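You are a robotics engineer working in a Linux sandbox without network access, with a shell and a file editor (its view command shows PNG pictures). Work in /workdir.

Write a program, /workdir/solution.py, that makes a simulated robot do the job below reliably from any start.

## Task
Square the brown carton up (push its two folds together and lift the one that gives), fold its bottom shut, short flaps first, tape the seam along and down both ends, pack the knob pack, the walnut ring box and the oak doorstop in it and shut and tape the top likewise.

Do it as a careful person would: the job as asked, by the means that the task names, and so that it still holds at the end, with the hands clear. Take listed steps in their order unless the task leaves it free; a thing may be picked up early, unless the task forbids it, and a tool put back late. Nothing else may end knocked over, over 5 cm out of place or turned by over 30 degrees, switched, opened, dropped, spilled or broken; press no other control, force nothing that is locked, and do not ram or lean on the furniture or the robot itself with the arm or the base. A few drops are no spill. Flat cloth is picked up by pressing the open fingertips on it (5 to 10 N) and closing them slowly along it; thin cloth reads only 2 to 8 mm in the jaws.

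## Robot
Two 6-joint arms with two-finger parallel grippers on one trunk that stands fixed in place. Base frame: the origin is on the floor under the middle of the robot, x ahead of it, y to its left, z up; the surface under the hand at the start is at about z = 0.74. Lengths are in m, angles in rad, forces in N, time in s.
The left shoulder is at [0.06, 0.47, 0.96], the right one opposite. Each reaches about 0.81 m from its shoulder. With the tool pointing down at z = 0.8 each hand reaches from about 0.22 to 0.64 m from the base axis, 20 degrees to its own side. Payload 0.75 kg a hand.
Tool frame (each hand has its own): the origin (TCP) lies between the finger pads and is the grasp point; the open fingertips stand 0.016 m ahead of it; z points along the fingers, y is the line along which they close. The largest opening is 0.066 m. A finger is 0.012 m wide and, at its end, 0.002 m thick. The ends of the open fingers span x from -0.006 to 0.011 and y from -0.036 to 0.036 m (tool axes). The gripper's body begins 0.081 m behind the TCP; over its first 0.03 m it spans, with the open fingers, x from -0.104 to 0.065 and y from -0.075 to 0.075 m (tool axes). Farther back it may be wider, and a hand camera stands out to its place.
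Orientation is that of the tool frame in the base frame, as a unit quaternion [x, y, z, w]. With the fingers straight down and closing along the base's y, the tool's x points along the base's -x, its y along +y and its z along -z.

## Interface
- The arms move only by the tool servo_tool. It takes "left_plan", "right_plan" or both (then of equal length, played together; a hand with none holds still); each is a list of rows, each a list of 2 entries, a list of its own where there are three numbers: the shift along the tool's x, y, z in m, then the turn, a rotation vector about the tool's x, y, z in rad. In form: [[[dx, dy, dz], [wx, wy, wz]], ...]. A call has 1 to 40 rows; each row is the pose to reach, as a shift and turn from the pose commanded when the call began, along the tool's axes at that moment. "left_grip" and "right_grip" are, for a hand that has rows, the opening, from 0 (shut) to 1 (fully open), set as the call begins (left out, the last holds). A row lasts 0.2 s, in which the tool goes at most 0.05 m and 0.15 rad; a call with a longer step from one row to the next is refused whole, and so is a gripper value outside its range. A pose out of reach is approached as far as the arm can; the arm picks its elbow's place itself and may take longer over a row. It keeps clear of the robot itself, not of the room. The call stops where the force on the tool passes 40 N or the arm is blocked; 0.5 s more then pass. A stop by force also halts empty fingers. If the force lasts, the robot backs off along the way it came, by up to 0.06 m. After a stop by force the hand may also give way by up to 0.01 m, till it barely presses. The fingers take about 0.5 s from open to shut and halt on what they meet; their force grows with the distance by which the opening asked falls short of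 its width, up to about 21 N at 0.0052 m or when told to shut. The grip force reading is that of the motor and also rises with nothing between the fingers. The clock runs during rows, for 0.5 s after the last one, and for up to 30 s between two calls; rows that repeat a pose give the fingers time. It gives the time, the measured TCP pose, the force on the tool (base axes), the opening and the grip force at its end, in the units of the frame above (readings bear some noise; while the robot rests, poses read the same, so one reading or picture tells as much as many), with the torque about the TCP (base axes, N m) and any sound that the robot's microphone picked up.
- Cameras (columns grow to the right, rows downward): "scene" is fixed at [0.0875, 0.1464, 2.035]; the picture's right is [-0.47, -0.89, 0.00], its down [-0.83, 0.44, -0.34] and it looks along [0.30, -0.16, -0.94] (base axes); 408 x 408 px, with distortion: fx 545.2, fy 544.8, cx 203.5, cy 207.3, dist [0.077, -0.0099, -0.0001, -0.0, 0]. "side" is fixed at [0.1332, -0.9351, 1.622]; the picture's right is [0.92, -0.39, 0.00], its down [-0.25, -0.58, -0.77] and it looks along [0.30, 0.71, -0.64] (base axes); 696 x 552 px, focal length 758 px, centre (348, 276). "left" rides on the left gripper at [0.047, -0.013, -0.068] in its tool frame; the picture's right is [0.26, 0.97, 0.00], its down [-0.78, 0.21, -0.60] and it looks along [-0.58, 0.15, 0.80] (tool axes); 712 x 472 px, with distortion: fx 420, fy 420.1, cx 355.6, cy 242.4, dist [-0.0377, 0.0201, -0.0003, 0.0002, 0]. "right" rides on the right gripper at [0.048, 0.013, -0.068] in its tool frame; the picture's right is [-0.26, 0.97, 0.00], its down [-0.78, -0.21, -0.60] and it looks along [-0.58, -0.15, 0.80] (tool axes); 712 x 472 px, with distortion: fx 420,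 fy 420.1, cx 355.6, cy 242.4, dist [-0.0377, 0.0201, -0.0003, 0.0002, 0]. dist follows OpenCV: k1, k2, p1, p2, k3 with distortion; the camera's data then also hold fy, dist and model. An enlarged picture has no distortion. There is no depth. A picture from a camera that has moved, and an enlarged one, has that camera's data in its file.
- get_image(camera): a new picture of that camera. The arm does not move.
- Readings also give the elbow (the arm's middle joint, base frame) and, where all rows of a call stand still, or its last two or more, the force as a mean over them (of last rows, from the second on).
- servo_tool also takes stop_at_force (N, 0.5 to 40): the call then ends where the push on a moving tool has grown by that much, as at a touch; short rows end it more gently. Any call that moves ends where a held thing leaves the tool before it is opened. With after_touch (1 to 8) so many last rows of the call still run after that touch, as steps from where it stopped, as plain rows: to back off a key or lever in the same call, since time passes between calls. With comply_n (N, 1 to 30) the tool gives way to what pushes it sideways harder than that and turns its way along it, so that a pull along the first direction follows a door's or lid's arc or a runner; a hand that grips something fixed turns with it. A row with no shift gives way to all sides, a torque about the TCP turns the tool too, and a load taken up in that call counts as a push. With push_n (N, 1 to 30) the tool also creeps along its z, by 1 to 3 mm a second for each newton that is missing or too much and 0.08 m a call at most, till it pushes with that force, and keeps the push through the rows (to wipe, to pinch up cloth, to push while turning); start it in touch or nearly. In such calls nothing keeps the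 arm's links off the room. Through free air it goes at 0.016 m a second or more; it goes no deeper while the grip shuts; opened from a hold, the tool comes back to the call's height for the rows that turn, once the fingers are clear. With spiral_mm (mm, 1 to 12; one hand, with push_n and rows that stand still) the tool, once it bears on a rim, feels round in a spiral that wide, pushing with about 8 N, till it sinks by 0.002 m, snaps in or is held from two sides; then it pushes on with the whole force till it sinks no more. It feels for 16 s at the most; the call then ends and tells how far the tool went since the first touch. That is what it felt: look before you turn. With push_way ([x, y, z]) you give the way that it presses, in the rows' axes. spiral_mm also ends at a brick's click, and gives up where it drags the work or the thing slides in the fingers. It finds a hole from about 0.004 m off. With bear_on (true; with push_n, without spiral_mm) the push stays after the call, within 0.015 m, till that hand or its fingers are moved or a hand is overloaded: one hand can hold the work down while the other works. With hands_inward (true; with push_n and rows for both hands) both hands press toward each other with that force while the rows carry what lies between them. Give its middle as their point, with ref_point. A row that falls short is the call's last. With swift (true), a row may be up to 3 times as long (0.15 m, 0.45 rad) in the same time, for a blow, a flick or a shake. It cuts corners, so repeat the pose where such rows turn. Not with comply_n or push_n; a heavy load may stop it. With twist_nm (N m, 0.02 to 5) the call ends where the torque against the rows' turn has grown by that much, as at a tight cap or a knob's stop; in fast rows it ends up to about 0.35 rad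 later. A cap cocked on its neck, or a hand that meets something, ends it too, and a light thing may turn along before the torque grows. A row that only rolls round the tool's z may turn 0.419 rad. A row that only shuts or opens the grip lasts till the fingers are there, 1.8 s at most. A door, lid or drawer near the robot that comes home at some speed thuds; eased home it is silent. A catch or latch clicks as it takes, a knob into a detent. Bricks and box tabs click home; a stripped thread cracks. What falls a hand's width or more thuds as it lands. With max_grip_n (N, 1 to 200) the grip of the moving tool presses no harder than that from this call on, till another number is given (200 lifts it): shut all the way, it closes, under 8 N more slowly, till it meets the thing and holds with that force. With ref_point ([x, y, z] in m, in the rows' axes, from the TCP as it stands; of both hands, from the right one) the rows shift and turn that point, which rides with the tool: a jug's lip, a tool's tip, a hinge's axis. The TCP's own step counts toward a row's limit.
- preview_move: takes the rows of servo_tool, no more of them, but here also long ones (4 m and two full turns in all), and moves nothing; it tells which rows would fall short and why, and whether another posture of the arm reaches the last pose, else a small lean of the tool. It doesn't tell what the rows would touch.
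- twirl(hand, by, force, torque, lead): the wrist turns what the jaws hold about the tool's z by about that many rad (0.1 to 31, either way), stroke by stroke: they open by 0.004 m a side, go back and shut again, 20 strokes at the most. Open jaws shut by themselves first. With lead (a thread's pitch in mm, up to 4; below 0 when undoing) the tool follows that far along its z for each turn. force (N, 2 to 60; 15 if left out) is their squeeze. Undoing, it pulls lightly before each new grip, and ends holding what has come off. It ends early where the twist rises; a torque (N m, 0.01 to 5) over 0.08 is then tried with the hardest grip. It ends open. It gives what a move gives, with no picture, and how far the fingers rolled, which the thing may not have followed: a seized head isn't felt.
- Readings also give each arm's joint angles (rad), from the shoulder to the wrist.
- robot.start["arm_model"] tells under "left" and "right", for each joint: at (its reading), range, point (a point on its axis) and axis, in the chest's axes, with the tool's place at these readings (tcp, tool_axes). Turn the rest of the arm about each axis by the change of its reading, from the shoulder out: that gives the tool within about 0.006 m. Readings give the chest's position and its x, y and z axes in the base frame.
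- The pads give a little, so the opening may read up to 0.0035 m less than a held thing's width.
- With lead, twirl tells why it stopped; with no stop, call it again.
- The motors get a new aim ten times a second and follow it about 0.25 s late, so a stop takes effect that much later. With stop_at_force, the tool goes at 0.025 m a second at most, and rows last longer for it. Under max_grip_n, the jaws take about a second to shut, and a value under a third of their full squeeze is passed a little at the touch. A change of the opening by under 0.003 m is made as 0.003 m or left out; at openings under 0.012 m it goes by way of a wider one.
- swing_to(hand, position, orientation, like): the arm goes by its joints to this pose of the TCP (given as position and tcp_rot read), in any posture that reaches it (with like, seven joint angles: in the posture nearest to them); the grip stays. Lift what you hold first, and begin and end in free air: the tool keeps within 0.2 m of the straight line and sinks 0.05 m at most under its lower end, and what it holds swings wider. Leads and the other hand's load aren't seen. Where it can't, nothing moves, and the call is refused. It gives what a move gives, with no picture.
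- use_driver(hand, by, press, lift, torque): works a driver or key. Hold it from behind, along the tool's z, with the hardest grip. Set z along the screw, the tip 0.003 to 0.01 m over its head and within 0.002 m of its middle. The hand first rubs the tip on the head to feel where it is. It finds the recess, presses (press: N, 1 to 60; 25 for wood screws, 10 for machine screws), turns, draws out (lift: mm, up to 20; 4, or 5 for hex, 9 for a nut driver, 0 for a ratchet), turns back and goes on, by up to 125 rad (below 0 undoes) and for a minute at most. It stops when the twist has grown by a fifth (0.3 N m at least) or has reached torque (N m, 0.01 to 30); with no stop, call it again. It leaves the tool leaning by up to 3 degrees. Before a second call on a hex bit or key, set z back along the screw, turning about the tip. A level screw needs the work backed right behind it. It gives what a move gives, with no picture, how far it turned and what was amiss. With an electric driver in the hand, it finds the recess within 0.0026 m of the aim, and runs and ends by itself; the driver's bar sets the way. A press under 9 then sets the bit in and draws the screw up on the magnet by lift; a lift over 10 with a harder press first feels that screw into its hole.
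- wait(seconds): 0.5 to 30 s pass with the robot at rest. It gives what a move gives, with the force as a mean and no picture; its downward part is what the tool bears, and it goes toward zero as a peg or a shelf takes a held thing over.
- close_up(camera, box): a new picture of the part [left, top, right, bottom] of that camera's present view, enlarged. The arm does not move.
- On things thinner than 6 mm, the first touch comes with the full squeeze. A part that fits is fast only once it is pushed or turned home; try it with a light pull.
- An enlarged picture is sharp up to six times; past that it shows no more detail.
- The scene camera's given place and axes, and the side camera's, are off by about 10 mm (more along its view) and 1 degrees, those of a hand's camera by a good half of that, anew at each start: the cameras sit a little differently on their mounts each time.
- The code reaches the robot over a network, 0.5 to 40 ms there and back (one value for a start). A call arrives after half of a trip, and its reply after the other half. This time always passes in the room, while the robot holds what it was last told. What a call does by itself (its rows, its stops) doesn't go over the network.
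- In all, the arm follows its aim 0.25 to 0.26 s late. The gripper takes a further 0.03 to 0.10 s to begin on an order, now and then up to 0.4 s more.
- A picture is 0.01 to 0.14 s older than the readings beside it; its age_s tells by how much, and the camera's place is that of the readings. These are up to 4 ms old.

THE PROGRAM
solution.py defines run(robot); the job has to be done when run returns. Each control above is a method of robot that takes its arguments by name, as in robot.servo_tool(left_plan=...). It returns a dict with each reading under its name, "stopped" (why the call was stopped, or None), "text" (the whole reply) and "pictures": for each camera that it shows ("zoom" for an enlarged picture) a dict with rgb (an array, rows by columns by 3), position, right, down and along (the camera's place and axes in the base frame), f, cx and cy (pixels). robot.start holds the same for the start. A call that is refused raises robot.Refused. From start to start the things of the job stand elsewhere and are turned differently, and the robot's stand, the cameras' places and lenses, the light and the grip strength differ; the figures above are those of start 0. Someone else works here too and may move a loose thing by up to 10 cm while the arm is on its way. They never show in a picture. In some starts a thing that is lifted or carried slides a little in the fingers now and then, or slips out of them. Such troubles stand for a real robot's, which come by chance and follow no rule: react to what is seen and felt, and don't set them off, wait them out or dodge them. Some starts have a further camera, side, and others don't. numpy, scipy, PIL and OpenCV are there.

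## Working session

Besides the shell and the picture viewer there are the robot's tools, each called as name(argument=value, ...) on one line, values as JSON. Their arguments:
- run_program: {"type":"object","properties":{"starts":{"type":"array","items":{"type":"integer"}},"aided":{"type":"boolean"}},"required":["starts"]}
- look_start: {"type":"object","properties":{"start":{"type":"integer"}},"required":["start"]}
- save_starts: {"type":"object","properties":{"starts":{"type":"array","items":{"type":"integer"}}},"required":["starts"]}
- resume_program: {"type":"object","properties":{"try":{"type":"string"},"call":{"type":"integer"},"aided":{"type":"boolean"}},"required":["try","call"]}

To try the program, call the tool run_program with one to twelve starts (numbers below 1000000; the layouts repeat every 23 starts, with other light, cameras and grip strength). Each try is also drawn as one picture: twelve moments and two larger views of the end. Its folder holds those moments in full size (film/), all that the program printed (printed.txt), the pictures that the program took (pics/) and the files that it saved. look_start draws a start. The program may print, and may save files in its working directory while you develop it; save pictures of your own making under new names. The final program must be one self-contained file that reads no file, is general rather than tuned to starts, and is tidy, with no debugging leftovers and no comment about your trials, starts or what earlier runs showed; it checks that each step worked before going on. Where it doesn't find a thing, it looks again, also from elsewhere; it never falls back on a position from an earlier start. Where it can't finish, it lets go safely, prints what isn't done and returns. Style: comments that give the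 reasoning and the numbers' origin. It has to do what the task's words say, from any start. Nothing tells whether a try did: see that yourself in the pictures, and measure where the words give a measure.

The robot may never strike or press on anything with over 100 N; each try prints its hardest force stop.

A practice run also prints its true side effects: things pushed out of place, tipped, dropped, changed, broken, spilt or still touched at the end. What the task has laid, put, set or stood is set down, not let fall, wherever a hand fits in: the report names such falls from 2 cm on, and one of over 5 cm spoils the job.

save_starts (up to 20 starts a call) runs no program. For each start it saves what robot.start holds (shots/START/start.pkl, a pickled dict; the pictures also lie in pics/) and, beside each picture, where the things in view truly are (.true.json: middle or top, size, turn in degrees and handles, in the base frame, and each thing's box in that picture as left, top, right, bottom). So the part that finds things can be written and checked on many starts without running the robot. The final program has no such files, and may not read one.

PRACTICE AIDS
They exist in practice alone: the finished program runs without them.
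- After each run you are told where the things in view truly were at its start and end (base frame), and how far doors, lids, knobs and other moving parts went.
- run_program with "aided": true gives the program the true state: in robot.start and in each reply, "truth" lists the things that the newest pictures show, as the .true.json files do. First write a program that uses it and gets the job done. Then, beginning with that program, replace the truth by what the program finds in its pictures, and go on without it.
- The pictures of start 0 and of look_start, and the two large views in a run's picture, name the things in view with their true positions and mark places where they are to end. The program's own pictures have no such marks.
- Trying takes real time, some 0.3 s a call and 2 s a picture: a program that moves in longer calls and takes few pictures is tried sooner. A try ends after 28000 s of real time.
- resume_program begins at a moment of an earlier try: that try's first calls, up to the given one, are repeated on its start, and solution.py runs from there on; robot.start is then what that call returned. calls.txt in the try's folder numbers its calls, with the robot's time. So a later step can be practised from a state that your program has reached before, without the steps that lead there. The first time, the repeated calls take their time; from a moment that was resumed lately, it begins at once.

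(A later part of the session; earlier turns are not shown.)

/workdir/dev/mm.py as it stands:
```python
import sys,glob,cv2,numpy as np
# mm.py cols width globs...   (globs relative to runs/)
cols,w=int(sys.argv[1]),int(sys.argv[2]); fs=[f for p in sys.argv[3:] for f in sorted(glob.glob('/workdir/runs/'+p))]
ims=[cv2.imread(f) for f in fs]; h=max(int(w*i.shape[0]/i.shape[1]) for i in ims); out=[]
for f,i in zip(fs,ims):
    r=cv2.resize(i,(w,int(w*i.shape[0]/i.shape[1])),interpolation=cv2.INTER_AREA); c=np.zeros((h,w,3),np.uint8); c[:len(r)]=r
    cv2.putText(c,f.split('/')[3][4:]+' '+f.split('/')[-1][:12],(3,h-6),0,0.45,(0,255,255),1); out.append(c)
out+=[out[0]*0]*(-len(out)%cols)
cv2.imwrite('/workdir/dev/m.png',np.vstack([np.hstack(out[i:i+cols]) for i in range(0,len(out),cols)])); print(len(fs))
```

```bash
cd /workdir; python3 dev/mm.py 3 520 '095_start32/see_056_0.jpg' '095_start32/see_322_0.jpg' '095_start32/shot_332_0.jpg' '095_start32/see_342_0.jpg' '095_start32/see_352_0.jpg' '095_start32/see_396_0.jpg'; grep "tape g" runs/095_start32/log.txt | head -3; cat src/b_view.py
```

```text
5
50 see tape g [ 486 -504] [-48] 0.73 0.57 | 
52 see tape g [526 103] [-163] 0.22 1.00 | 
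54 see tape g [ 487 -504] [-48] 0.73 0.57 | 


# ---------------------------------------------------------------------------------------- pictures

# The part of the table that the job's things stand on; much of it is bare at any time.
TABLE_PATCH = np.dstack([*np.meshgrid(np.linspace(0.3, 0.6, 60), np.linspace(-0.55, 0.25, 160)),
                         np.full((160, 60), TABLE)])


class View:
    """A picture with its camera; `fix` takes the camera from its reported pose to its true one."""

    def __init__(self, picture, fix, tint=None, hidden=()):
        self.rgb = cv2.GaussianBlur(picture["rgb"].astype(np.float32), (0, 0), 0.8)
        axes = np.column_stack([picture["right"], picture["down"], picture["along"]])
        self.reported = motion(picture["position"], Rotation.from_matrix(axes).as_rotvec())
        self.pose = fix @ self.reported
        self.focal = np.array([picture["f"], picture.get("fy", picture["f"])])
        self.centre = np.array([picture["cx"], picture["cy"]])
        self.radial = picture.get("dist", (0, 0))[:2]
        self.size = np.array(self.rgb.shape[1::-1])
        self.hidden = [solid for solid in hidden if place(inv(self.pose), solid)[:, 2].min() > 0.02]

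        # Log ratios of the channels, taken from those of the grey table, cancel colour cast and shadows.
        red, green, blue = np.log(self.rgb + 8).transpose(2, 0, 1)
        tones = np.dstack([green, red - blue, red - green])
        pixels = self.project(TABLE_PATCH)
        ground = sample(tones, pixels)[self.shows(pixels)]
        ground = ground if len(ground) > 50 else tones[::8, ::8].reshape(-1, 3)
        ground = ground[ground[:, 0] > np.percentile(ground[:, 0], 85) - 0.5]
        apart = np.abs(ground[:, 1] - (np.percentile(ground[:, 1], 25) if tint is None else tint[0]))
        ground = np.median(ground[apart <= apart.min() + 0.06], axis=0)
        self.tint = ground[1:] if tint is None else tint
        self.light, self.warm, self.red = (tones - np.float32([ground[0], *self.tint])).transpose(2, 0, 1)

    def project(self, points, pose=None):
        local = place(inv(self.pose if pose is None else pose), points)
        flat = local[..., :2] / np.maximum(local[..., 2:], 0.01)
        r2 = np.minimum((flat ** 2).sum(-1, keepdims=True), 2.0)
        return self.centre + self.focal * flat * (1 + self.radial[0] * r2 + self.radial[1] * r2 ** 2)

    def shows(self, pixels, margin=3):
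        return np.all((pixels >= margin) & (pixels < self.size - margin), axis=-1)

    def pixel_size(self, point):
        return place(inv(self.pose), point)[..., 2] / self.focal[0]

    def onto(self, points, height):
        """Where the lines of sight through points meet a level plane."""
        rays = points - self.pose[:3, 3]
        return self.pose[:3, 3] + rays * ((height - self.pose[2, 3]) / rays[..., 2:])

    def mask(self, solids):
        """Which pixels lie within the outline of any of the convex solids."""
        mask = np.zeros(self.rgb.shape[:2], np.uint8)
        for solid in solids:
            cv2.fillConvexPoly(mask, cv2.convexHull(np.int32(self.project(solid) * 16)), 1, shift=4)
        return mask

    def covers(self, solids, pixels):
        return sample(self.mask(solids), pixels[None])[0] > 0


def sample(image, pixels, outside=0.0):
    return cv2.remap(image, pixels.astype(np.float32), None, cv2.INTER_LINEAR, borderValue=outside)


class Edges:
    """Points on the outline of convex solids, each matched to the place nearby where a field drops.

    A field is a picture that is about 1 on the thing looked for and about 0 on the table.
    """

    def __init__(self, view, field, solids, reach, hidden=()):
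        corners = np.vstack(solids)
        pixels = view.project(corners)
        scale = view.pixel_size(corners.mean(0))
        shares, normals, start = [], [], 0
        for solid in solids:
            hull = start + cv2.convexHull(pixels[start:start + len(solid)].astype(np.float32),
                                          returnPoints=False).ravel()
            for a, b in zip(hull, np.roll(hull, -1)):
                along = pixels[b] - pixels[a]
                count = min(int(norm(along) * scale / 0.003 + 0.7), 200)
                for t in (np.arange(count) + 0.5) / max(count, 1):
                    shares.append(np.bincount([a, b], [1 - t, t], len(corners)))
                    normals.append(np.array([along[1], -along[0]]) / norm(along))
            start += len(solid)
        shares, normals = np.array(shares), np.array(normals)
        points = view.project(shares @ corners)
        beside = points + normals * max(0.002 / scale, 3)
        outline = ~view.covers(solids, beside)
        free = outline & view.shows(points, 6) & ~view.covers([*view.hidden, *hidden], beside)
        self.expected, self.in_sight = int(free.sum()), free.sum() / max(outline.sum(), 1)

        # The drop across 3 pixels to either side, at each offset along the outward normal.
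        offsets = np.arange(-int(reach / scale) - 5, int(reach / scale) + 6)
        lines = points[:, None] + offsets[:, None] * normals[:, None]
        aside = normals[:, None, ::-1] * (1.5, -1.5)
        profile = sum(sample(field, lines + k * aside, np.nan) for k in (-1, 0, 1)) / 3
        drop = np.nan_to_num(cv2.filter2D(profile, -1, np.array([[1, 2, 2, 0, -2, -2, -1]]) / 5))
        weight = 1 - 0.5 * (offsets / offsets[-1]) ** 2
        best = 4 + np.argmax((drop * weight)[:, 4:-4], axis=1)
        before, peak, after = (drop[np.arange(len(best)), best + k] for k in (-1, 0, 1))
        keep = free & (peak > 0.2) & (peak >= np.maximum(before, after))
        offset = offsets[best] + 0.5 * (after - before) / np.maximum(2 * peak - before - after, 1e-6)
        self.view, self.scale = view, scale
        self.shares, self.normals = shares[keep], normals[keep]
        self.found = (points + offset[:, None] * normals)[keep]

    def gaps(self, solids, camera=None):
        """How far the solids' outline lies from the edges found, in millimetres."""
        pixels = self.view.project(self.shares @ np.vstack(solids), camera)
        return ((pixels - self.found) * self.normals).sum(1) * self.scale * 1000

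    def support(self, solids, within):
        """The share of the outline that lies within so many millimetres of an edge."""
        return (np.abs(self.gaps(solids)) < within).sum() / max(self.expected, 1)


def robust(gaps, scale=1.0):
    """Residuals whose squares level off, so that stray edges have little say."""
    return np.sign(gaps) * scale * np.sqrt(np.log1p((gaps / scale) ** 2))


def fit(views, field, shape, guess, spread, reaches=(0.012, 0.006, 0.003), within=2.0):
    """Adjusts the numbers that `shape` takes until its outline lies on the pictures' edges.

    Returns them with the share of the visible outline that agrees and the share that is visible.
    """
    def residuals(steps, scale):
        solids = shape(guess + steps * spread)
        return np.concatenate([steps] + [robust(e.gaps(solids), scale) / scale for e in edges])

    steps = np.zeros(len(guess))
    for reach in reaches:
        edges = [Edges(view, field(view), shape(guess + steps * spread), reach) for view in views]
        steps = least_squares(residuals, steps, args=(300 * reach,), max_nfev=15).x
    found = guess + steps * spread
    support = np.average([e.support(shape(found), within) for e in edges], weights=[e.expected + 1 for e in edges])
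    return found, support, max(e.in_sight for e in edges)


def search(view, field, solids, centre, extent, yaws, grid=0.003):
    """The best coarse match of solids, given about the origin, within an extent of a centre: (score, x, y, yaw).

    The field should be high within the solids and low in a band around them. The picture is laid out
    on a level plane for this, so that the shape looks much the same everywhere.
    """
    corners = np.vstack(solids)
    height = centre[2] + corners[:, 2].mean()
    half = int((1.15 * norm(view.onto(corners + centre, height)[:, :2] - centre[:2], axis=1).max() + 0.015) / grid)
    play = np.int32(np.divide(extent, grid))
    xs, ys = np.meshgrid(*(centre[i] + np.arange(-half - play[i], half + play[i] + 1) * grid for i in (0, 1)))
    field = np.where(view.mask(view.hidden), 0.3, np.clip(field, 0, 1)).astype(np.float32)
    flat = sample(field, view.project(np.dstack([xs, ys, np.full_like(xs, height)])), 0.3)
    band = cv2.getStructuringElement(cv2.MORPH_ELLIPSE, (2 * int(0.008 / grid) + 1,) * 2)
    best = (-np.inf,)
    for yaw in yaws:
        mask = np.zeros((2 * half + 1,) * 2, np.float32)
        for solid in solids:
            shadow = view.onto(place(shift(*centre) @ turn_z(yaw), solid), height)[:, :2] - centre[:2]
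            cv2.fillConvexPoly(mask, cv2.convexHull(np.int32((shadow / grid + half) * 16)), 1, shift=4)
        around = cv2.dilate(mask, band) - mask
        scores = cv2.matchTemplate(flat, mask / mask.sum() - around / around.sum(), cv2.TM_CCORR)
        _, top, _, spot = cv2.minMaxLoc(scores)
        best = max(best, (top, *(centre[:2] + (spot - play) * grid), yaw))
    return best
```

View /workdir/dev/m.png

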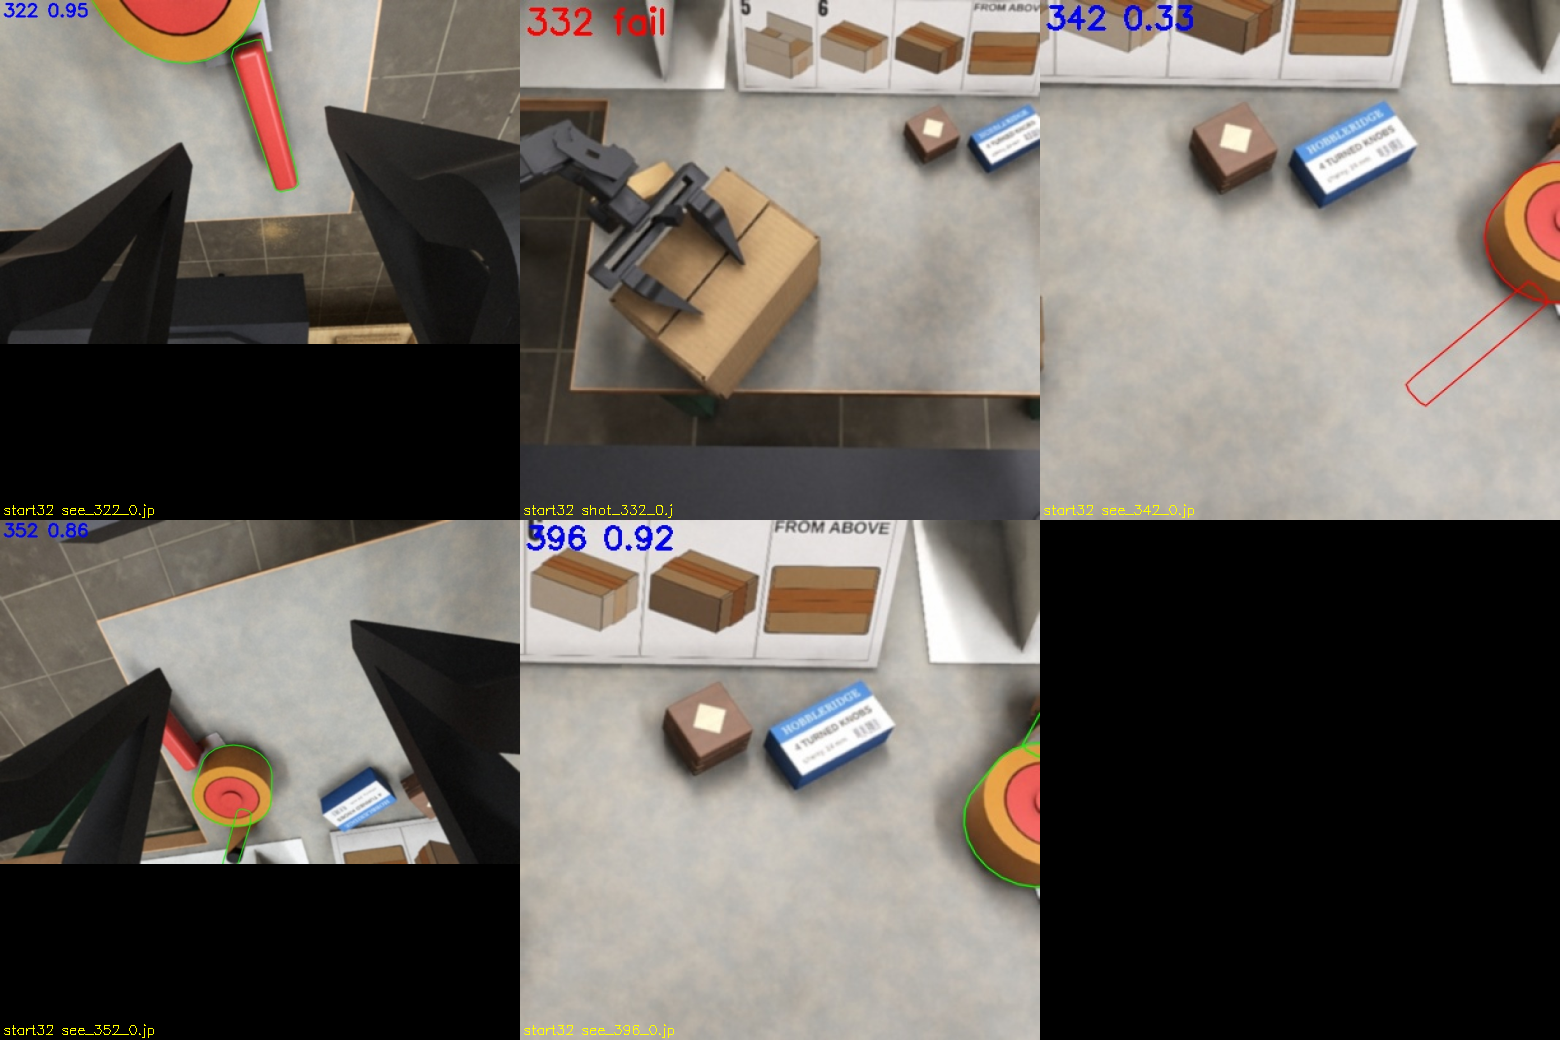

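```bash
cd /workdir; cat src/f_items.py src/k_pack.py
```

```text
# ------------------------------------------------------------------------------------ moving items

WORK = np.array([0.37, -0.03])      # where both hands reach all of the standing carton
# What the standing carton takes up as it is turned there, and the hands' bulky sides as they turn it over.
STANDING_ROOM = [place(on_table(*WORK), solid) for solid in (
    cylinder(0, 0, 125, (0, 160)), block((-50, 50), (150, 215), (0, 160)), block((-50, 50), (-215, -150), (0, 160)))]
PACKING_PLACE = on_table(*WORK) @ shift(-0.005, 0.015)      # the left arm is at full stretch here
PACK_TILT = 24      # lifts the hand's bulky side over the carton's standing flap

# A way to take an item: the arm, and the hand's pose in the item's frame.
Way = namedtuple("Way", "arm grip")


class Handler(Watcher):
    """Picks the items up and sets them aside."""

    packing = False     # the carton stands where it will while the next item is taken up

    def survey(self):
        """Finds everything, and which part of the table is there to set things on."""
        for thing in (self.carton, self.gun, *self.items):
            self.find(thing)
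        self.park()
        # The things have been laid out well clear of the stands.
        self.left.far = self.right.far = far = max(self.left.far, np.vstack(self.others(None))[:, 0].max() + 0.025)
        x, y, _ = Plan.points().T.swapaxes(1, 2)
        self.table = self.table_top(self.overview()) & (x > 0.282) & (x < far - 0.009) & (y > self.gun.state[1])
        self.feel_table()

    def table_top(self, view):
        """The cells of the grey surface that runs on from between the things without a sharp edge; its shadows are soft."""
        points = Plan.points()
        pixels = view.project(points)
        steps = cv2.morphologyEx(np.dstack([view.light, view.warm]), cv2.MORPH_GRADIENT, np.ones((3, 3))).max(2)
        light, warm, step = sample(view.light, pixels, -9.0), sample(view.warm, pixels), sample(steps, pixels)
        bare = (light > -0.7) & (light < 0.25) & (np.abs(warm) < 0.2) & (step < 0.15)
        _, parts = cv2.connectedComponents(cv2.morphologyEx(np.uint8(bare), cv2.MORPH_OPEN, np.ones((7, 7))))
        feet = np.vstack(self.others(None))
        between = Plan.covered([np.array([thing.pose[:3, 3] for thing in (self.carton, self.gun, *self.items)])])
        top = Plan.covered([np.vstack([feet, points[np.isin(parts, parts[between]) & (parts > 0)]])], 1.0)
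        return cv2.erode(np.uint8(top), np.ones((3, 3))) > 0    # which keeps things off its wooden edge

    def feel_table(self):
        """Lowers each shut hand on a bare spot until it stays behind, which ties the heights of arms and camera to the table."""
        touches = []
        for arm in self.arms:
            spots = Plan.points()[self.table & ~Plan.covered(self.others(None), 1.0, 0.035)]
            spots = (shift(*spot) @ DOWN for spot in spots[np.argsort(norm(spots - (*WORK, TABLE), axis=1))])
            spot = next(spot for spot in spots if norm(arm.wrist(spot)) < arm.REACH - 0.02)
            self.approach({arm: [shift(z=0.1) @ spot, spot]}, grip=0.0)
            self.move({arm: shift(z=0.025) @ spot})
            self.learn([arm])
            self.move({arm: shift(z=0.008) @ spot}, step=0.006)
            while arm.pose[2, 3] - arm.goal[2, 3] < 0.006:
                if arm.goal[2, 3] < TABLE - 0.03:
                    raise Failed("the table is not felt")
                self.rise([arm], -0.004)
            touches.append((arm, arm.joints, inv(arm.nominal(arm.joints)) @ arm.reading))
            self.debug("felt %.4f" % arm.pose[2, 3])
            self.rise([arm], 0.1)
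            self.park(arm)
            for thing in (self.carton, *self.items):
                self.find(thing)
            if (Plan.covered(self.others(None), 1.0, 0.018) & Plan.covered([spot[None, :3, 3]])).any():
                raise Failed("something has been put where the table was to be felt")
        self.touches = touches
        self.solve()

    @staticmethod
    def over(hand):
        """A pose short of a grip, from which the hand's camera sees what is to be gripped."""
        return shift(z=0.03) @ hand @ shift(0.02, 0, -0.05)

    def in_the_way_of(self, item, *more, margin=0.0):
        """Heights over the table, each with the cells in which something reaches up to it."""
        solids = self.others(item) + list(more)
        return [(high, Plan.covered([s for s in solids if low < s[:, 2].max() - TABLE <= high], 1.0, margin))
                for low, high in ((0.015, 0.042), (0.042, 0.065), (0.065, 0.18))]

    def can_work(self, arm, hand, item, blocked):
        """Whether the arm gets down to a grip on the table, with room for the opened fingers."""
        if norm(arm.wrist(hand)) > arm.REACH - 0.005:
            return False
        solids = [np.vstack(ends) for ends in zip(hand_at(hand, item.opening), hand_at(self.over(hand), item.opening))]
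        if any(cells.any() and (Plan.covered(solids, height) & cells).any() for height, cells in blocked):
            return False
        posture = arm.posture_for([hand, self.over(hand)])
        return posture is not None and posture[4] > 0 and arm.stays_clear([posture], TABLE + 0.003, margin=0.01)

    def ways(self, item, pose, blocked, leans):
        """The ways to take an item at a pose: those that serve for packing, and others for each of the leans.

        A hand that tilts along the item, or leans a little across it, reaches farther.
        """
        grips = [item.grip(turn, item.off_centre, PACK_TILT) for turn in range(0, 360, item.period)]
        for lean, tilt, turn in itertools.product(leans, (20, 0, 45, -20, -45), range(0, 360, min(item.period, 180))):
            along = 0.03 * cos(turn) if item.period == 360 else -0.8 * item.off_centre * tilt / 45
            grips.append(item.grip(turn, along, tilt, lean))
        return (Way(arm, grip) for grip, arm in itertools.product(grips, self.arms)
                if self.can_work(arm, pose @ grip, item, blocked))

    def free_spots(self, item, zones):
        """Poses for the item on the table, outside the zones and clear of all else; the remotest first."""
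        gun = place(self.gun.pose, np.vstack([*GUN_SHAPE, ROLLER]))
        taken = [Plan.covered(self.others(item), 1.0, 0.018), Plan.covered([gun], 1.0, 0.045), *zones]
        free, points, spots = np.uint8(self.table & ~np.any(taken, axis=0)), Plan.points(), []
        for yaw in range(0, 360, 30):
            corners = place(turn_z(yaw), item.shape()[0])[:, :2] / Plan.CELL + 17
            footprint = cv2.fillConvexPoly(np.zeros((35, 35), np.uint8), cv2.convexHull(np.int32(corners + 0.5)), 1)
            spots += [(x, y, yaw) for x, y, _ in points[cv2.erode(free, footprint) > 0]]
        spots = np.random.default_rng(0).permutation(spots)[:400]
        return [on_table(*spot) for spot in sorted(spots, key=lambda spot: -spot[0] - abs(spot[1]))]

    def plan_move(self, item, zones):
        """A way and a spot outside the first zone, and as many more as can be; if possible one to pack the item from.

        Where no arm reaches both the item and such a spot, it is a spot from which the other arm can go on.
        """
        def moves(start, spots, leans):
            ways = list(self.ways(item, start, now, leans))
            return ((way, spot) for spot in spots for way in ways if self.can_work(way.arm, spot @ way.grip, item, now))

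        now = self.in_the_way_of(item)
        carton = place(self.carton.facing(0) if self.packing else PACKING_PLACE, block((-105, 105), (-76, 76), (0, 166)))
        later, ample = (self.in_the_way_of(item, carton, margin=margin) for margin in (0, 0.008))
        midway = self.free_spots(item, [])
        midway.sort(key=lambda spot: norm(spot[:2, 3] - (0.3, -0.1 * np.sign(item.state[1]))))
        demands = [(zones[:count], leans) for count in range(len(zones), 0, -1) for leans in ((), (0,))]
        for outside, leans in demands or [([], ())]:
            goals = [spot for spot in self.free_spots(item, outside) if any(self.ways(item, spot, later, leans))]
            goals.sort(key=lambda spot: not any(self.ways(item, shift(0.008) @ spot, ample, leans)))    # some to spare
            relays = (move for move in itertools.islice(moves(item.pose, midway, (0, 15, -15)), 0, 100, 10)
                      if any(moves(move[1], goals, (0,))))
            direct = itertools.chain(moves(item.pose, goals, (0,)), moves(item.pose, goals, (15, -15)))
            if move := next(direct, None) or next(relays, None):
                return move
        return None

    def seat(self, arm, grip, shape, field, views, swivels=(0,)):
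        """Sees how a thing sits in the fingers, where it may slide and swivel. Returns that grip and how well it fits."""
        def solids(x):
            return [place(arm.pose @ motion(x[:3], x[3:]) @ inv(grip), solid) for solid in shape]

        spread = np.array([0.005, 0.001, 0.005, 0.02, 0.07, 0.02])
        found, support, _ = max((fit(views, field, solids, np.radians([0, 0, 0, 0, swivel, 0]), spread)
                                 for swivel in swivels), key=lambda result: result[1])
        self.debug("seat", found, support, (views, solids(found), arm.pose))
        grip = grip @ inv(motion(found[:3], found[3:])) if support > 0.55 else grip
        arm.load = [place(inv(grip), solid) for solid in shape]
        return grip, support

    def check_hold(self, arm, item, grip):
        if arm.width < 0.012:
            raise Failed(f"the {item.name} is not in the hand")
        return self.seat(arm, grip, item.shape(), item.field, [self.hand_view(arm)])[0]

    def pick(self, item, choose):
        """Takes the item up as choose() has it, which returns a way and a place; returns arm, grip and that place."""
        def plan():
            chosen[:] = way, _ = choose()
            hand = item.pose @ way.grip
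            return {way.arm: [self.over(hand), hand]}

        chosen = []
        self.close_in(item, plan, by_hand=True, grip=item.opening / FULL_OPEN)
        (arm, grip), target = chosen
        hand = item.pose @ grip
        self.settle({arm: shift(z=0.028) @ hand}, step=0.015)
        self.settle({arm: hand}, step=0.01, within=0.0025)
        self.grip([arm], 0)
        item.seen = False
        arm.load = [place(inv(grip), solid) for solid in item.shape()]
        arm.put_back = partial(self.set_down, arm, item, grip, item.pose)
        self.move({arm: [shift(z=0.025) @ hand, self.over(hand)]}, step=0.015)
        if abs(arm.width - item.width) > 0.008:
            raise Failed(f"the {item.name} is not held squarely")
        self.check_hold(arm, item, grip)
        return arm, grip, target

    def set_down(self, arm, item, grip, spot):
        self.approach({arm: [self.over(spot @ grip), spot @ grip]}, hold=2)
        self.learn([arm])
        seat = self.check_hold(arm, item, grip)
        # What has swivelled in the fingers is levelled by the table.
        hand = shift(*(spot @ seat)[:3, 3] - (spot @ grip)[:3, 3]) @ spot @ grip
        self.settle({arm: shift(z=0.025) @ hand}, within=0.003)
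        self.settle({arm: hand}, step=0.008, within=0.003)
        self.grip([arm], item.opening)
        arm.load = []
        item.state, item.seen = np.r_[spot[:2, 3], yaw_of(spot)], True
        self.move({arm: [shift(z=0.025) @ hand, self.over(hand)]})
        self.park(arm)

    def set_aside(self, item, zones):
        def choose():
            if move := self.plan_move(item, zones):
                return move
            raise Failed(f"there is no room for the {item.name}")

        self.find(item)
        arm, grip, spot = self.pick(item, choose)
        self.set_down(arm, item, grip, spot)

    def rearrange(self, misplaced, zones):
        """Sets items aside until none is misplaced. Where one cannot be moved, its neighbour makes room for the hand."""
        stuck = []
        for _ in range(10):
            for item in self.items:
                self.find(item)
            if not any(map(misplaced, self.items)):
                return
            # From left to right, as the room on the left is scarce and only the left arm reaches it.
            item = min(filter(misplaced, self.items), key=lambda item: (stuck.count(item), -item.state[1]))
            neighbours = sorted(self.items, key=lambda other: norm(other.state[:2] - item.state[:2]))[1:]
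            if stuck.count(item) > len(neighbours) + 1:
                break
            if item in stuck and neighbours:
                self.succeeds(self.set_aside, neighbours[(stuck.count(item) - 1) % len(neighbours)],
                              [Plan.covered(item.solids(), margin=0.11), *zones, Plan.covered(STANDING_ROOM)])
            if not self.succeeds(self.set_aside, item, zones):
                stuck.append(item)
        raise Failed("the items cannot be put where they are needed")

    def make_room(self, needed, *later):
        """Clears the items from under the solids of the next step, and if possible from those of later ones."""
        crowded = Plan.covered(needed, margin=0.008)
        self.rearrange(lambda item: (Plan.covered(item.solids()) & crowded).any(),
                       [Plan.covered(solids, margin=0.016) for solids in (needed, *later, STANDING_ROOM)])


# ----------------------------------------------------------------------------------------- packing

# Where the fingertips let each item go along the seam, how the hand leans for that, and how high the item then is.
# The finger rail just fits between the short flaps, so the hand leans to reach toward the ends.
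STOWAGE = {"knob pack": (0.048, 20, 0.018), "oak doorstop": (-0.048, -20, 0.018), "walnut ring box": (-0.003, 0, 0.008)}
FLOOR = 0.008


class Packer(Taper):
    """Lays the items side by side across the upright carton."""

    def stow_path(self, arm, item, grip):
        """The hand's poses from over the carton down to where it lets go.

        The item goes in at the middle. Lower down it moves close to the far long wall, which makes room for the
        hand's camera on the near side and brings the hand's bulky side clear of the far flap.
        """
        along, lean, high = STOWAGE[item.name]
        nominal = turn_y(-PACK_TILT) @ DOWN
        grip = turn_z(90 * round(yaw_of(nominal @ inv(grip)) / 90)) @ grip
        off_centre = grip[0, 3]

        def hand(share, across, up):
            tip = (share * along, -arm.side * across, FLOOR + grip[2, 3] + up)
            return self.carton.facing(0) @ shift(*tip) @ turn_y(-share * lean) @ turn_z(-90 * arm.side) @ nominal

        aside = min(0.048, off_centre + 0.060 - np.vstack(item.shape())[:, 0].max())
        return [hand(0, off_centre - 0.03, 0.20), hand(0, off_centre, 0.175), hand(0, off_centre, 0.135),
                hand(0, aside, 0.085), hand(1, aside, 0.06), hand(1, aside, high)]

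    def packing_ways(self, item):
        return self.ways(item, item.pose, self.in_the_way_of(item), leans=())

    def gets_at(self, item, carton):
        """Whether the item could be taken for packing, at once or after being set elsewhere, with the carton at a pose."""
        state, self.carton.state = self.carton.state, np.r_[carton[:2, 3], 0, self.carton.state[3:]]
        result = any(self.packing_ways(item)) or self.plan_move(item, [])
        self.carton.state = state
        return result

    def pack(self, item):
        def choose():
            aside = PACKING_PLACE @ shift(y=-0.14 if item.state[1] > -0.06 else 0.08)
            if not self.gets_at(item, self.carton.facing(0)) and self.gets_at(item, aside):
                self.turn_by_flap(aside, slack=2.5)     # the other hand slides it back
            self.rearrange(lambda other: other is item and not any(self.packing_ways(item)), [])
            return next(self.packing_ways(item)), None

        self.packing = False
        self.turn_by_flap(PACKING_PLACE, slack=1.25)
        self.packing = True
        self.find(item)
        arm, grip, _ = self.pick(item, choose)
        if not self.in_place(PACKING_PLACE, slack=2.5):
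            self.turn_by_flap(PACKING_PLACE, slack=1.25)
        arm.busy = True
        self.close_in(self.carton, lambda: {arm: self.stow_path(arm, item, grip)})
        path = self.stow_path(arm, item, self.check_hold(arm, item, grip))
        self.settle({arm: path[1]})
        for pose in path[2:]:
            self.settle({arm: pose}, step=0.01, turn=0.08, within=0.003)
            self.debug("stow")
        if arm.width < item.width - 0.007:
            raise Failed(f"the {item.name} is no longer in the hand")
        self.grip([arm], item.width + 0.01)
        arm.load, arm.busy = [], False
        self.items.remove(item)
        self.move({arm: path[-2::-1]}, step=0.015)
        self.debug("packed")
        self.park(arm)
```

```bash
cd /workdir; awk '$1>=430 && $1<=642' runs/095_start14/log.txt | grep -v "hold seat" | cut -c1-100 | awk '!/see/ || !s[$3 $4 substr($0,index($0,"|"))]++'; grep -h "can't take" runs/09[3-5]*/log.txt | cut -c1-220 | head; grep -h "out of reach" runs/095_start28/calls.txt | head -3 | cut -c1-400
```

```text
432 see carton [367 -27] [-3 -3 -2  3  1  3] 0.93 1.00 | ([0.366, -0.098], 177.0)
433 see carton [370 -27] [-3 -3  1 -1  3  3] 0.95 1.00 | ([0.366, -0.098], 177.0)
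434 see knob p [616  51] [-89] 0.98 1.00 | ([0.612, 0.048], -90.0)
435 see oak do [591 188] [-60] 0.98 1.00 | ([0.587, 0.184], -60.0)
436 see walnut [ 620 -228] [-120] 0.96 1.00 | ([0.615, -0.231], 150.0)
440 see carton [371 -28] [-3 -4  2 -2  6  2] 0.94 0.81 | ([0.366, -0.098], 177.0)
450 see carton [366 -14] [-1 -3  1 -1  9  4] 0.94 1.00 | ([0.364, -0.085], 179.0)
455 FAIL set_aside>pick>close_in>plan>choose : there is no room for the knob pack
486 FAIL set_aside>pick>close_in>plan>choose : there is no room for the knob pack
489 see oak do [467 223] [-1] 0.99 1.00 | ([0.463, 0.219], -1.0)
534 see knob p [572  23] [-90] 0.99 1.00 | ([0.567, 0.019], -90.0)
536 see walnut [ 617 -314] [-120] 0.96 1.00 | ([0.612, -0.316], 150.0)
556 FAIL set_aside>pick>close_in>plan>choose : there is no room for the knob pack
560 see walnut [ 620 -326] [-121] 0.94 1.00 | ([0.614, -0.328], 150.0)
607 see knob p [508 120] [-91] 0.97 1.00 | ([0.504, 0.117], -91.0)
608 see oak do [572 223] [1] 0.97 1.00 | ([0.568, 0.22], 1.0)
634 stow : 364 -85 790 179 90 W 87.0 bb90 fb90 lb90 rb90 | l 1 0 -2 w48 | r 2 -2 7 w66
636 stow : 364 -85 790 179 90 W 87.0 bb90 fb90 lb90 rb90 | l 0 1 -2 w48 | r 2 -2 7 w66
637 stow : 364 -85 790 179 90 W 87.0 bb90 fb90 lb90 rb90 | l 0 0 0 w48 | r 2 -2 7 w66
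638 stow : 364 -85 790 179 90 W 87.0 bb90 fb90 lb90 rb90 | l 2 0 -1 w48 | r 2 -2 7 w66
640 packed : 363 -85 790 179 90 W 87.0 bb90 fb90 lb90 rb90 | l 2 5 12 w60 | r 2 -2 7 w66
642 see carton [365 -14] [-1 -3  1 -1  9  4] 0.93 1.00 | ([0.363, -0.085], 179.0)
179 PLAY row 1 (row 1: the arm can't take that pose from this posture; short by 0.0 m and 0.052 rad)
179 FAIL set_aside>set_down>grip : row 1 (row 1: the arm can't take that pose from this posture; short by 0.0 m and 0.052 rad)
Trouble: row 1 (row 1: the arm can't take that pose from this posture; short by 0.0 m and 0.052 rad)
190 PLAY row 1 (row 1: the arm can't take that pose from this posture; short by 0.0 m and 0.07 rad)
190 FAIL set_aside>set_down>grip : row 1 (row 1: the arm can't take that pose from this posture; short by 0.0 m and 0.07 rad)
Trouble: row 1 (row 1: the arm can't take that pose from this posture; short by 0.0 m and 0.07 rad)
183 PLAY row 1 (row 1: the arm can't take that pose from this posture; short by 0.0 m and 0.052 rad)
183 FAIL set_aside>set_down>grip : row 1 (row 1: the arm can't take that pose from this posture; short by 0.0 m and 0.052 rad)
Trouble: row 1 (row 1: the arm can't take that pose from this posture; short by 0.0 m and 0.052 rad)
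```

```bash
cd /workdir; cat src/h_flip.py; cat dev/ed.py; cat dev/e46.py
```

```text
# ---------------------------------------------------------------------------- standing and turning

# The long flaps' creases over the table: bottom up the carton stands on its top flaps, upright on its shut bottom.
RIM_BOTTOM_UP, RIM_UPRIGHT = FLAP + WALL, WALL + 0.004


class Turner(Squarer):
    """Stands the tube up, turns it on the table and turns it over."""

    def expect(self, pose, rim, short=0.0, long=0.0):
        """Takes it that the carton now stands at a pose, with its upper flaps at these angles."""
        self.rim, self.flaps = rim, (short, short, long, long)
        self.carton = Thing("carton", partial(standing_shape, rim), 180, (*pose[:2, 3], yaw_of(pose), 0, *self.flaps),
                            [3, 5, 5, 8, 8])
        self.carton.seen = self.carton.known = True

    def find_standing(self):
        self.park()
        self.carton.state[4:] = self.flaps
        self.find(self.carton)

    def tube(self):
        """The middle of the lying tube, with x toward its top."""
        return self.carton.facing(-90) @ shift(HALF_WIDTH * cos(self.carton.state[3]), 0, 0.068) @ turn_z(90)

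    def push_out(self):
        """Pushes the tube away by the edge of its upper flap, with two fingers, which also lines it up."""
        def hand(x, up=0.0, yaw=0.0):
            return shift(*place(self.tube(), (x - 0.121, 0, 0.051 + up))) @ turn_z(yaw) @ DOWN

        self.find(self.carton)
        if self.tube()[0, 3] > TUBE_X - 0.008 and abs(yaw_of(self.tube())) < 12:
            return
        arm = self.left if self.tube()[1, 3] > 0 else self.right
        self.close_in(self.carton, lambda: {arm: [hand(-0.025, 0.09), hand(-0.02)]}, grip=1.0)
        self.settle({arm: hand(-0.02, yaw=yaw_of(self.tube()))}, within=0.004)
        end = shift(max(TUBE_X - self.tube()[0, 3], 0.015)) @ hand(0)
        self.settle({arm: [hand(0, yaw=yaw_of(self.tube())), end]}, within=0.004, step=0.012)
        self.move({arm: [shift(-0.02) @ end, shift(-0.03, 0, 0.08) @ end]})
        self.carton.state[0] += end[0, 3] - hand(0)[0, 3]
        self.park()
        self.find(self.carton)
        if self.tube()[0, 3] < TUBE_X - 0.012:
            raise Failed("the tube lies too near the robot's stand")

    def flap_pinches(self, tube, back=0.0, splay=0.0):
        """The hands on the two short bottom flaps, which they may bend out a little to stay within reach.

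        They slope by 28 degrees: less would meet the robot's stand at first, more would be out of reach in the end.
        """
        return {arm: tube @ shift(-WALL / 2, arm.side * 0.096) @ turn_z(-arm.side * splay)
                @ shift(-0.024 - back, 0, -0.0035) @ turn_y(-62) @ DOWN for arm in self.arms}

    def stand_up(self):
        """Takes the lying tube by its short bottom flaps and stands it on its top flaps."""
        def carried(angle, lift=0.025):
            """The tube on its way, with its lowest edge `lift` over the table."""
            pose = blend(self.tube(), on_table(*WORK), angle / 90)
            pose[2, 3] = TABLE + 0.114 * sin(angle) + 0.068 * cos(angle) + lift
            return pose @ turn_y(angle)

        def plan():
            self.push_out()
            poses = [self.flap_pinches(shift(z=z) @ self.tube(), 0.06) for z in (0.11, 0.03)]
            return together(poses + [self.flap_pinches(carried(a), splay=a / 6) for a in (0, 30, 60, 90)])

        self.close_in(self.carton, plan, grip=0.6)
        self.settle(self.flap_pinches(shift(z=0.025) @ self.tube(), 0.055), within=0.003)
        self.settle(self.flap_pinches(self.tube()), step=0.015, within=0.004)
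        self.grip(self.arms, 0)
        if not all(0.0005 < arm.width < 0.008 for arm in self.arms):
            raise Failed("the flaps are not between the fingers")
        self.debug("pinched")
        self.move(together([self.flap_pinches(carried(a), splay=a / 6) for a in range(0, 91, 5)]))
        self.debug("carried")
        self.learn(self.arms)
        self.move(together([self.flap_pinches(carried(90, -0.002), splay=splay) for splay in (15, 0)]), step=0.006)
        self.grip(self.arms, 0.033)
        self.move({arm: shift(0, arm.side * 0.005, 0.06) @ arm.goal @ turn_y(-28) for arm in self.arms})
        self.expect(on_table(*WORK, -90), RIM_BOTTOM_UP)
        self.find_standing()

    def in_place(self, target, slack, lengthwise=1.0):
        off = inv(target) @ self.carton.facing(yaw_of(target))
        return np.hypot(off[0, 3] / lengthwise, off[1, 3]) < 0.008 * slack and abs(yaw_of(off)) < 4 * slack

    def turn_path(self, target):
        start = self.carton.facing((self.carton.state[2] + 135) % 180 - 135)
        return [start] + interpolate({0: start}, {0: [target]}, 0.015, 0.08)[0]

    def swept(self, target):
        return [place(pose, self.carton.shape(0)[0]) for pose in self.turn_path(target)[1:]]

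    def turn_by_flap(self, target, slack=1.0):
        """Pinches a long flap and slides the carton to a pose; with the right hand and upright, where that reaches."""
        def pinches(way, up=0.0):
            (_, side, tilt), path = way, self.turn_path(target)
            lean = self.carton.state[7 if side * cos(yaw_of(path[0]) - self.carton.state[2]) < 0 else 6]
            return [pose @ shift(0, side * (HALF_WIDTH - 0.03 * sin(lean)), self.rim + 0.028 + up) @ turn_y(tilt) @ DOWN
                    for pose in path]

        def plan(way):
            return {way[0]: [pinches(way, 0.075)[0], *pinches(way), pinches(way, 0.075)[-1]]}

        free = [arm for arm in (self.right, self.left) if not arm.load]
        ways = [(arm, side, tilt) for tilt in (0, -20, 20) for side in (-1, 1) for arm in free]
        for _ in range(4):
            self.find_standing()
            if self.in_place(target, slack):
                return
            if len(free) == 2:
                self.make_room(self.swept(target))
            arm, *_ = way = self.in_reach(plan, ways)
            self.close_in(self.carton, partial(plan, way), grip=0.6)
            self.settle({arm: pinches(way, 0.05)[0]}, within=0.003)
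            self.settle({arm: pinches(way)[0]}, step=0.015, within=0.003)
            self.grip([arm], 0)
            self.settle({arm: pinches(way)}, step=0.015, turn=0.08, within=0.003)
            self.grip([arm], 0.033)
            self.rise([arm], 0.075)
            self.carton.state[:3] = *target[:2, 3], yaw_of(target)
            slack = max(slack, 1.5)
        raise Failed("the carton does not turn")

    def turn_by_walls(self, target):
        """Slides the carton between the open left hand and the shut right one: three points that fix its yaw.

        The right hand keeps coming from the right, since its wrist would go straight if it turned along.
        The left one reaches farther if it tilts along its wall and both take the carton nearer to its end.
        """
        def hands(pose, tilt, gap=0.0, up=0.0):
            left, right = (pose @ shift(-0.001 * tilt, arm.side * (0.075 + gap), self.rim - 0.032 + up) for arm in self.arms)
            return {self.left: left @ turn_y(-tilt) @ self.left.leaning(40, 90),
                    self.right: shift(*right[:3, 3]) @ turn_z(10) @ self.right.leaning(40, 90)}

        def plan(tilt):
            path = self.turn_path(target)
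            return together([hands(path[0], tilt, 0.02, 0.09)] + [hands(pose, tilt) for pose in path])

        for slack in (1.0, 1.5, 1.5, 2.0):
            self.find_standing()
            if self.in_place(target, slack, lengthwise=2.0):     # the fingers slip along the walls
                return
            self.make_room(self.swept(target))
            tilt = self.in_reach(plan, (0, 10, 20, 30, 40))
            self.close_in(self.carton, partial(plan, tilt), grip={self.left: 1.0, self.right: 0.0})
            path = self.turn_path(target)
            self.settle(hands(path[0], tilt, 0.016), within=0.003)
            self.move(hands(path[0], tilt, -0.009), step=0.008)
            self.move(together([hands(pose, tilt, -0.009) for pose in path]), step=0.01)
            self.move(together([hands(path[-1], tilt, 0.02), hands(path[-1], tilt, 0.05, 0.11)]))
            self.carton.state[:3] = *target[:2, 3], yaw_of(target)
        raise Failed("the carton does not turn")

    def turn_over(self):
        """Clamps the carton between the ends of both hands' pads, near its centre of mass, and rolls the wrists."""
        def hands(height, angle=0.0, gap=0.0):
            middle = self.carton.facing(0) @ shift(z=height) @ turn_y(90 - angle)
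            return {arm: middle @ shift(0, arm.side * (0.069 + gap)) @ arm.leaning(90, -90) @ shift(x=-0.0035)
                    for arm in self.arms}

        def rolled(angle):
            return hands(0.014 + 0.099 * sin(angle) + max(0.088 * cos(angle), -0.074 * cos(angle)), angle, -0.015)

        def plan():
            self.turn_by_walls(on_table(*WORK))
            self.make_room(STANDING_ROOM)
            return together([hands(0.21, gap=0.045), hands(0.088)] + [rolled(a) for a in range(0, 181, 30)])

        self.close_in(self.carton, plan, grip=0.35)
        self.settle(hands(0.12, gap=0.022), within=0.004)
        self.settle(hands(0.090, gap=0.012))
        self.move(hands(0.090, gap=-0.015), step=0.006)
        self.debug("clamped")
        self.move(together([rolled(angle) for angle in range(0, 181, 5)]), step=0.015, turn=0.1)
        self.debug("rolled")
        self.move(hands(0.076, 180, -0.015), step=0.005)
        self.move(together([hands(0.085, 180, 0.03), hands(0.24, 180, 0.1)]), step=0.015)
        self.expect(self.carton.facing(0), RIM_UPRIGHT)
        self.find_standing()
def sub(f,a,b):
    f='/workdir/src/'+f; s=open(f).read(); assert s.count(a)==1,(f,a,s.count(a)); open(f,'w').write(s.replace(a,b))
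def between(f,a,b,new):
    f='/workdir/src/'+f; s=open(f).read(); assert s.count(a)==1,(f,a,s.count(a)); i=s.index(a); j=s.index(b,i) if b else len(s); open(f,'w').write(s[:i]+new+s[j:])
def run(robot):
    b=Bot(robot); b.pic('left')
    jmove(b,right=(A(0.3,-0.5,1.1),DOWN),like=UP)
    name='knob pack'
    if not b.T(name): b.pic('scene')
    t=b.T(name); c=A(*t['centre']); y=rad(t['yaw']); ty=(y+rad(45))%np.pi-rad(45)-0.0
    if ty>rad(110): ty-=np.pi
    R=itool(ty,10); g=A(c[0],c[1],0.752)
    jmove(b,left=tip(g+A(0,0,0.14),R),like=UP,lg_=1)
    T=Trk(b); T.settle({'left':tip(g+A(0,0,0.045),R)},1); T.settle({'left':tip(g,R)},1,step=0.012)
    b.move(left=b.cmd['left'],lg_=0,hold=3); T.go({'left':tip(g+A(0,0,0.25),R)})
    rng=np.random.default_rng(1); D=[]
    def ok(q):
        p,R=fk('left',q); P=p+np.array([[0,0,.04],[.05,0,.03],[-.05,0,.03],[-.125,0,-.1],[0,.085,-.09],[0,-.085,-.09],[0,0,-.22]])@R.T
        return P[:,2].min()>0.87 and P[:,0].max()<0.6 and P[:,0].min()>0.16 and P[:,1].min()>-0.2 and P[:,1].max()<0.42
    q0=joints(b.last,'left')
    while len(D)<45:
        z=rv(rng.normal(0,0.7,3)*A(1,1,0))@A(0,0,-1)
        if z[2]>0.1: continue
        R=frame(z,rng.normal(size=3)); p=A(rng.uniform(.28,.5),rng.uniform(-.12,.25),rng.uniform(.9,1.0))
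        q=ikn('left',p,R,A(0,0,0,0,rng.choice([1,1,-1]),0))
        if q is None or np.abs(q-q0).max()>2.2 or not all(ok(q0+(q-q0)*f) for f in np.linspace(0,1,20)) or np.abs(q[[3,5]]).max()>2.9 or q[4]<-1.7 or q[4]>2.1: continue
        n=int(np.abs(q-q0).max()/0.1)+2
        r=b.move(left=[fk('left',q0+(q-q0)*i/n) for i in range(1,n+1)],step=0.045,turn=0.14,hold=2); q0=ik('left',*b.cmd['left'],like=joints(b.last,'left'))
        t=b.T(name); D.append((joints(b.last,'left'),b.pose('left'),t,b.cmd['left'],b.last['left_grip_width']))
        if r['stopped']: break
    pickle.dump(D,open('cal.pkl','wb')); print(len(D),D[-1][2])
```

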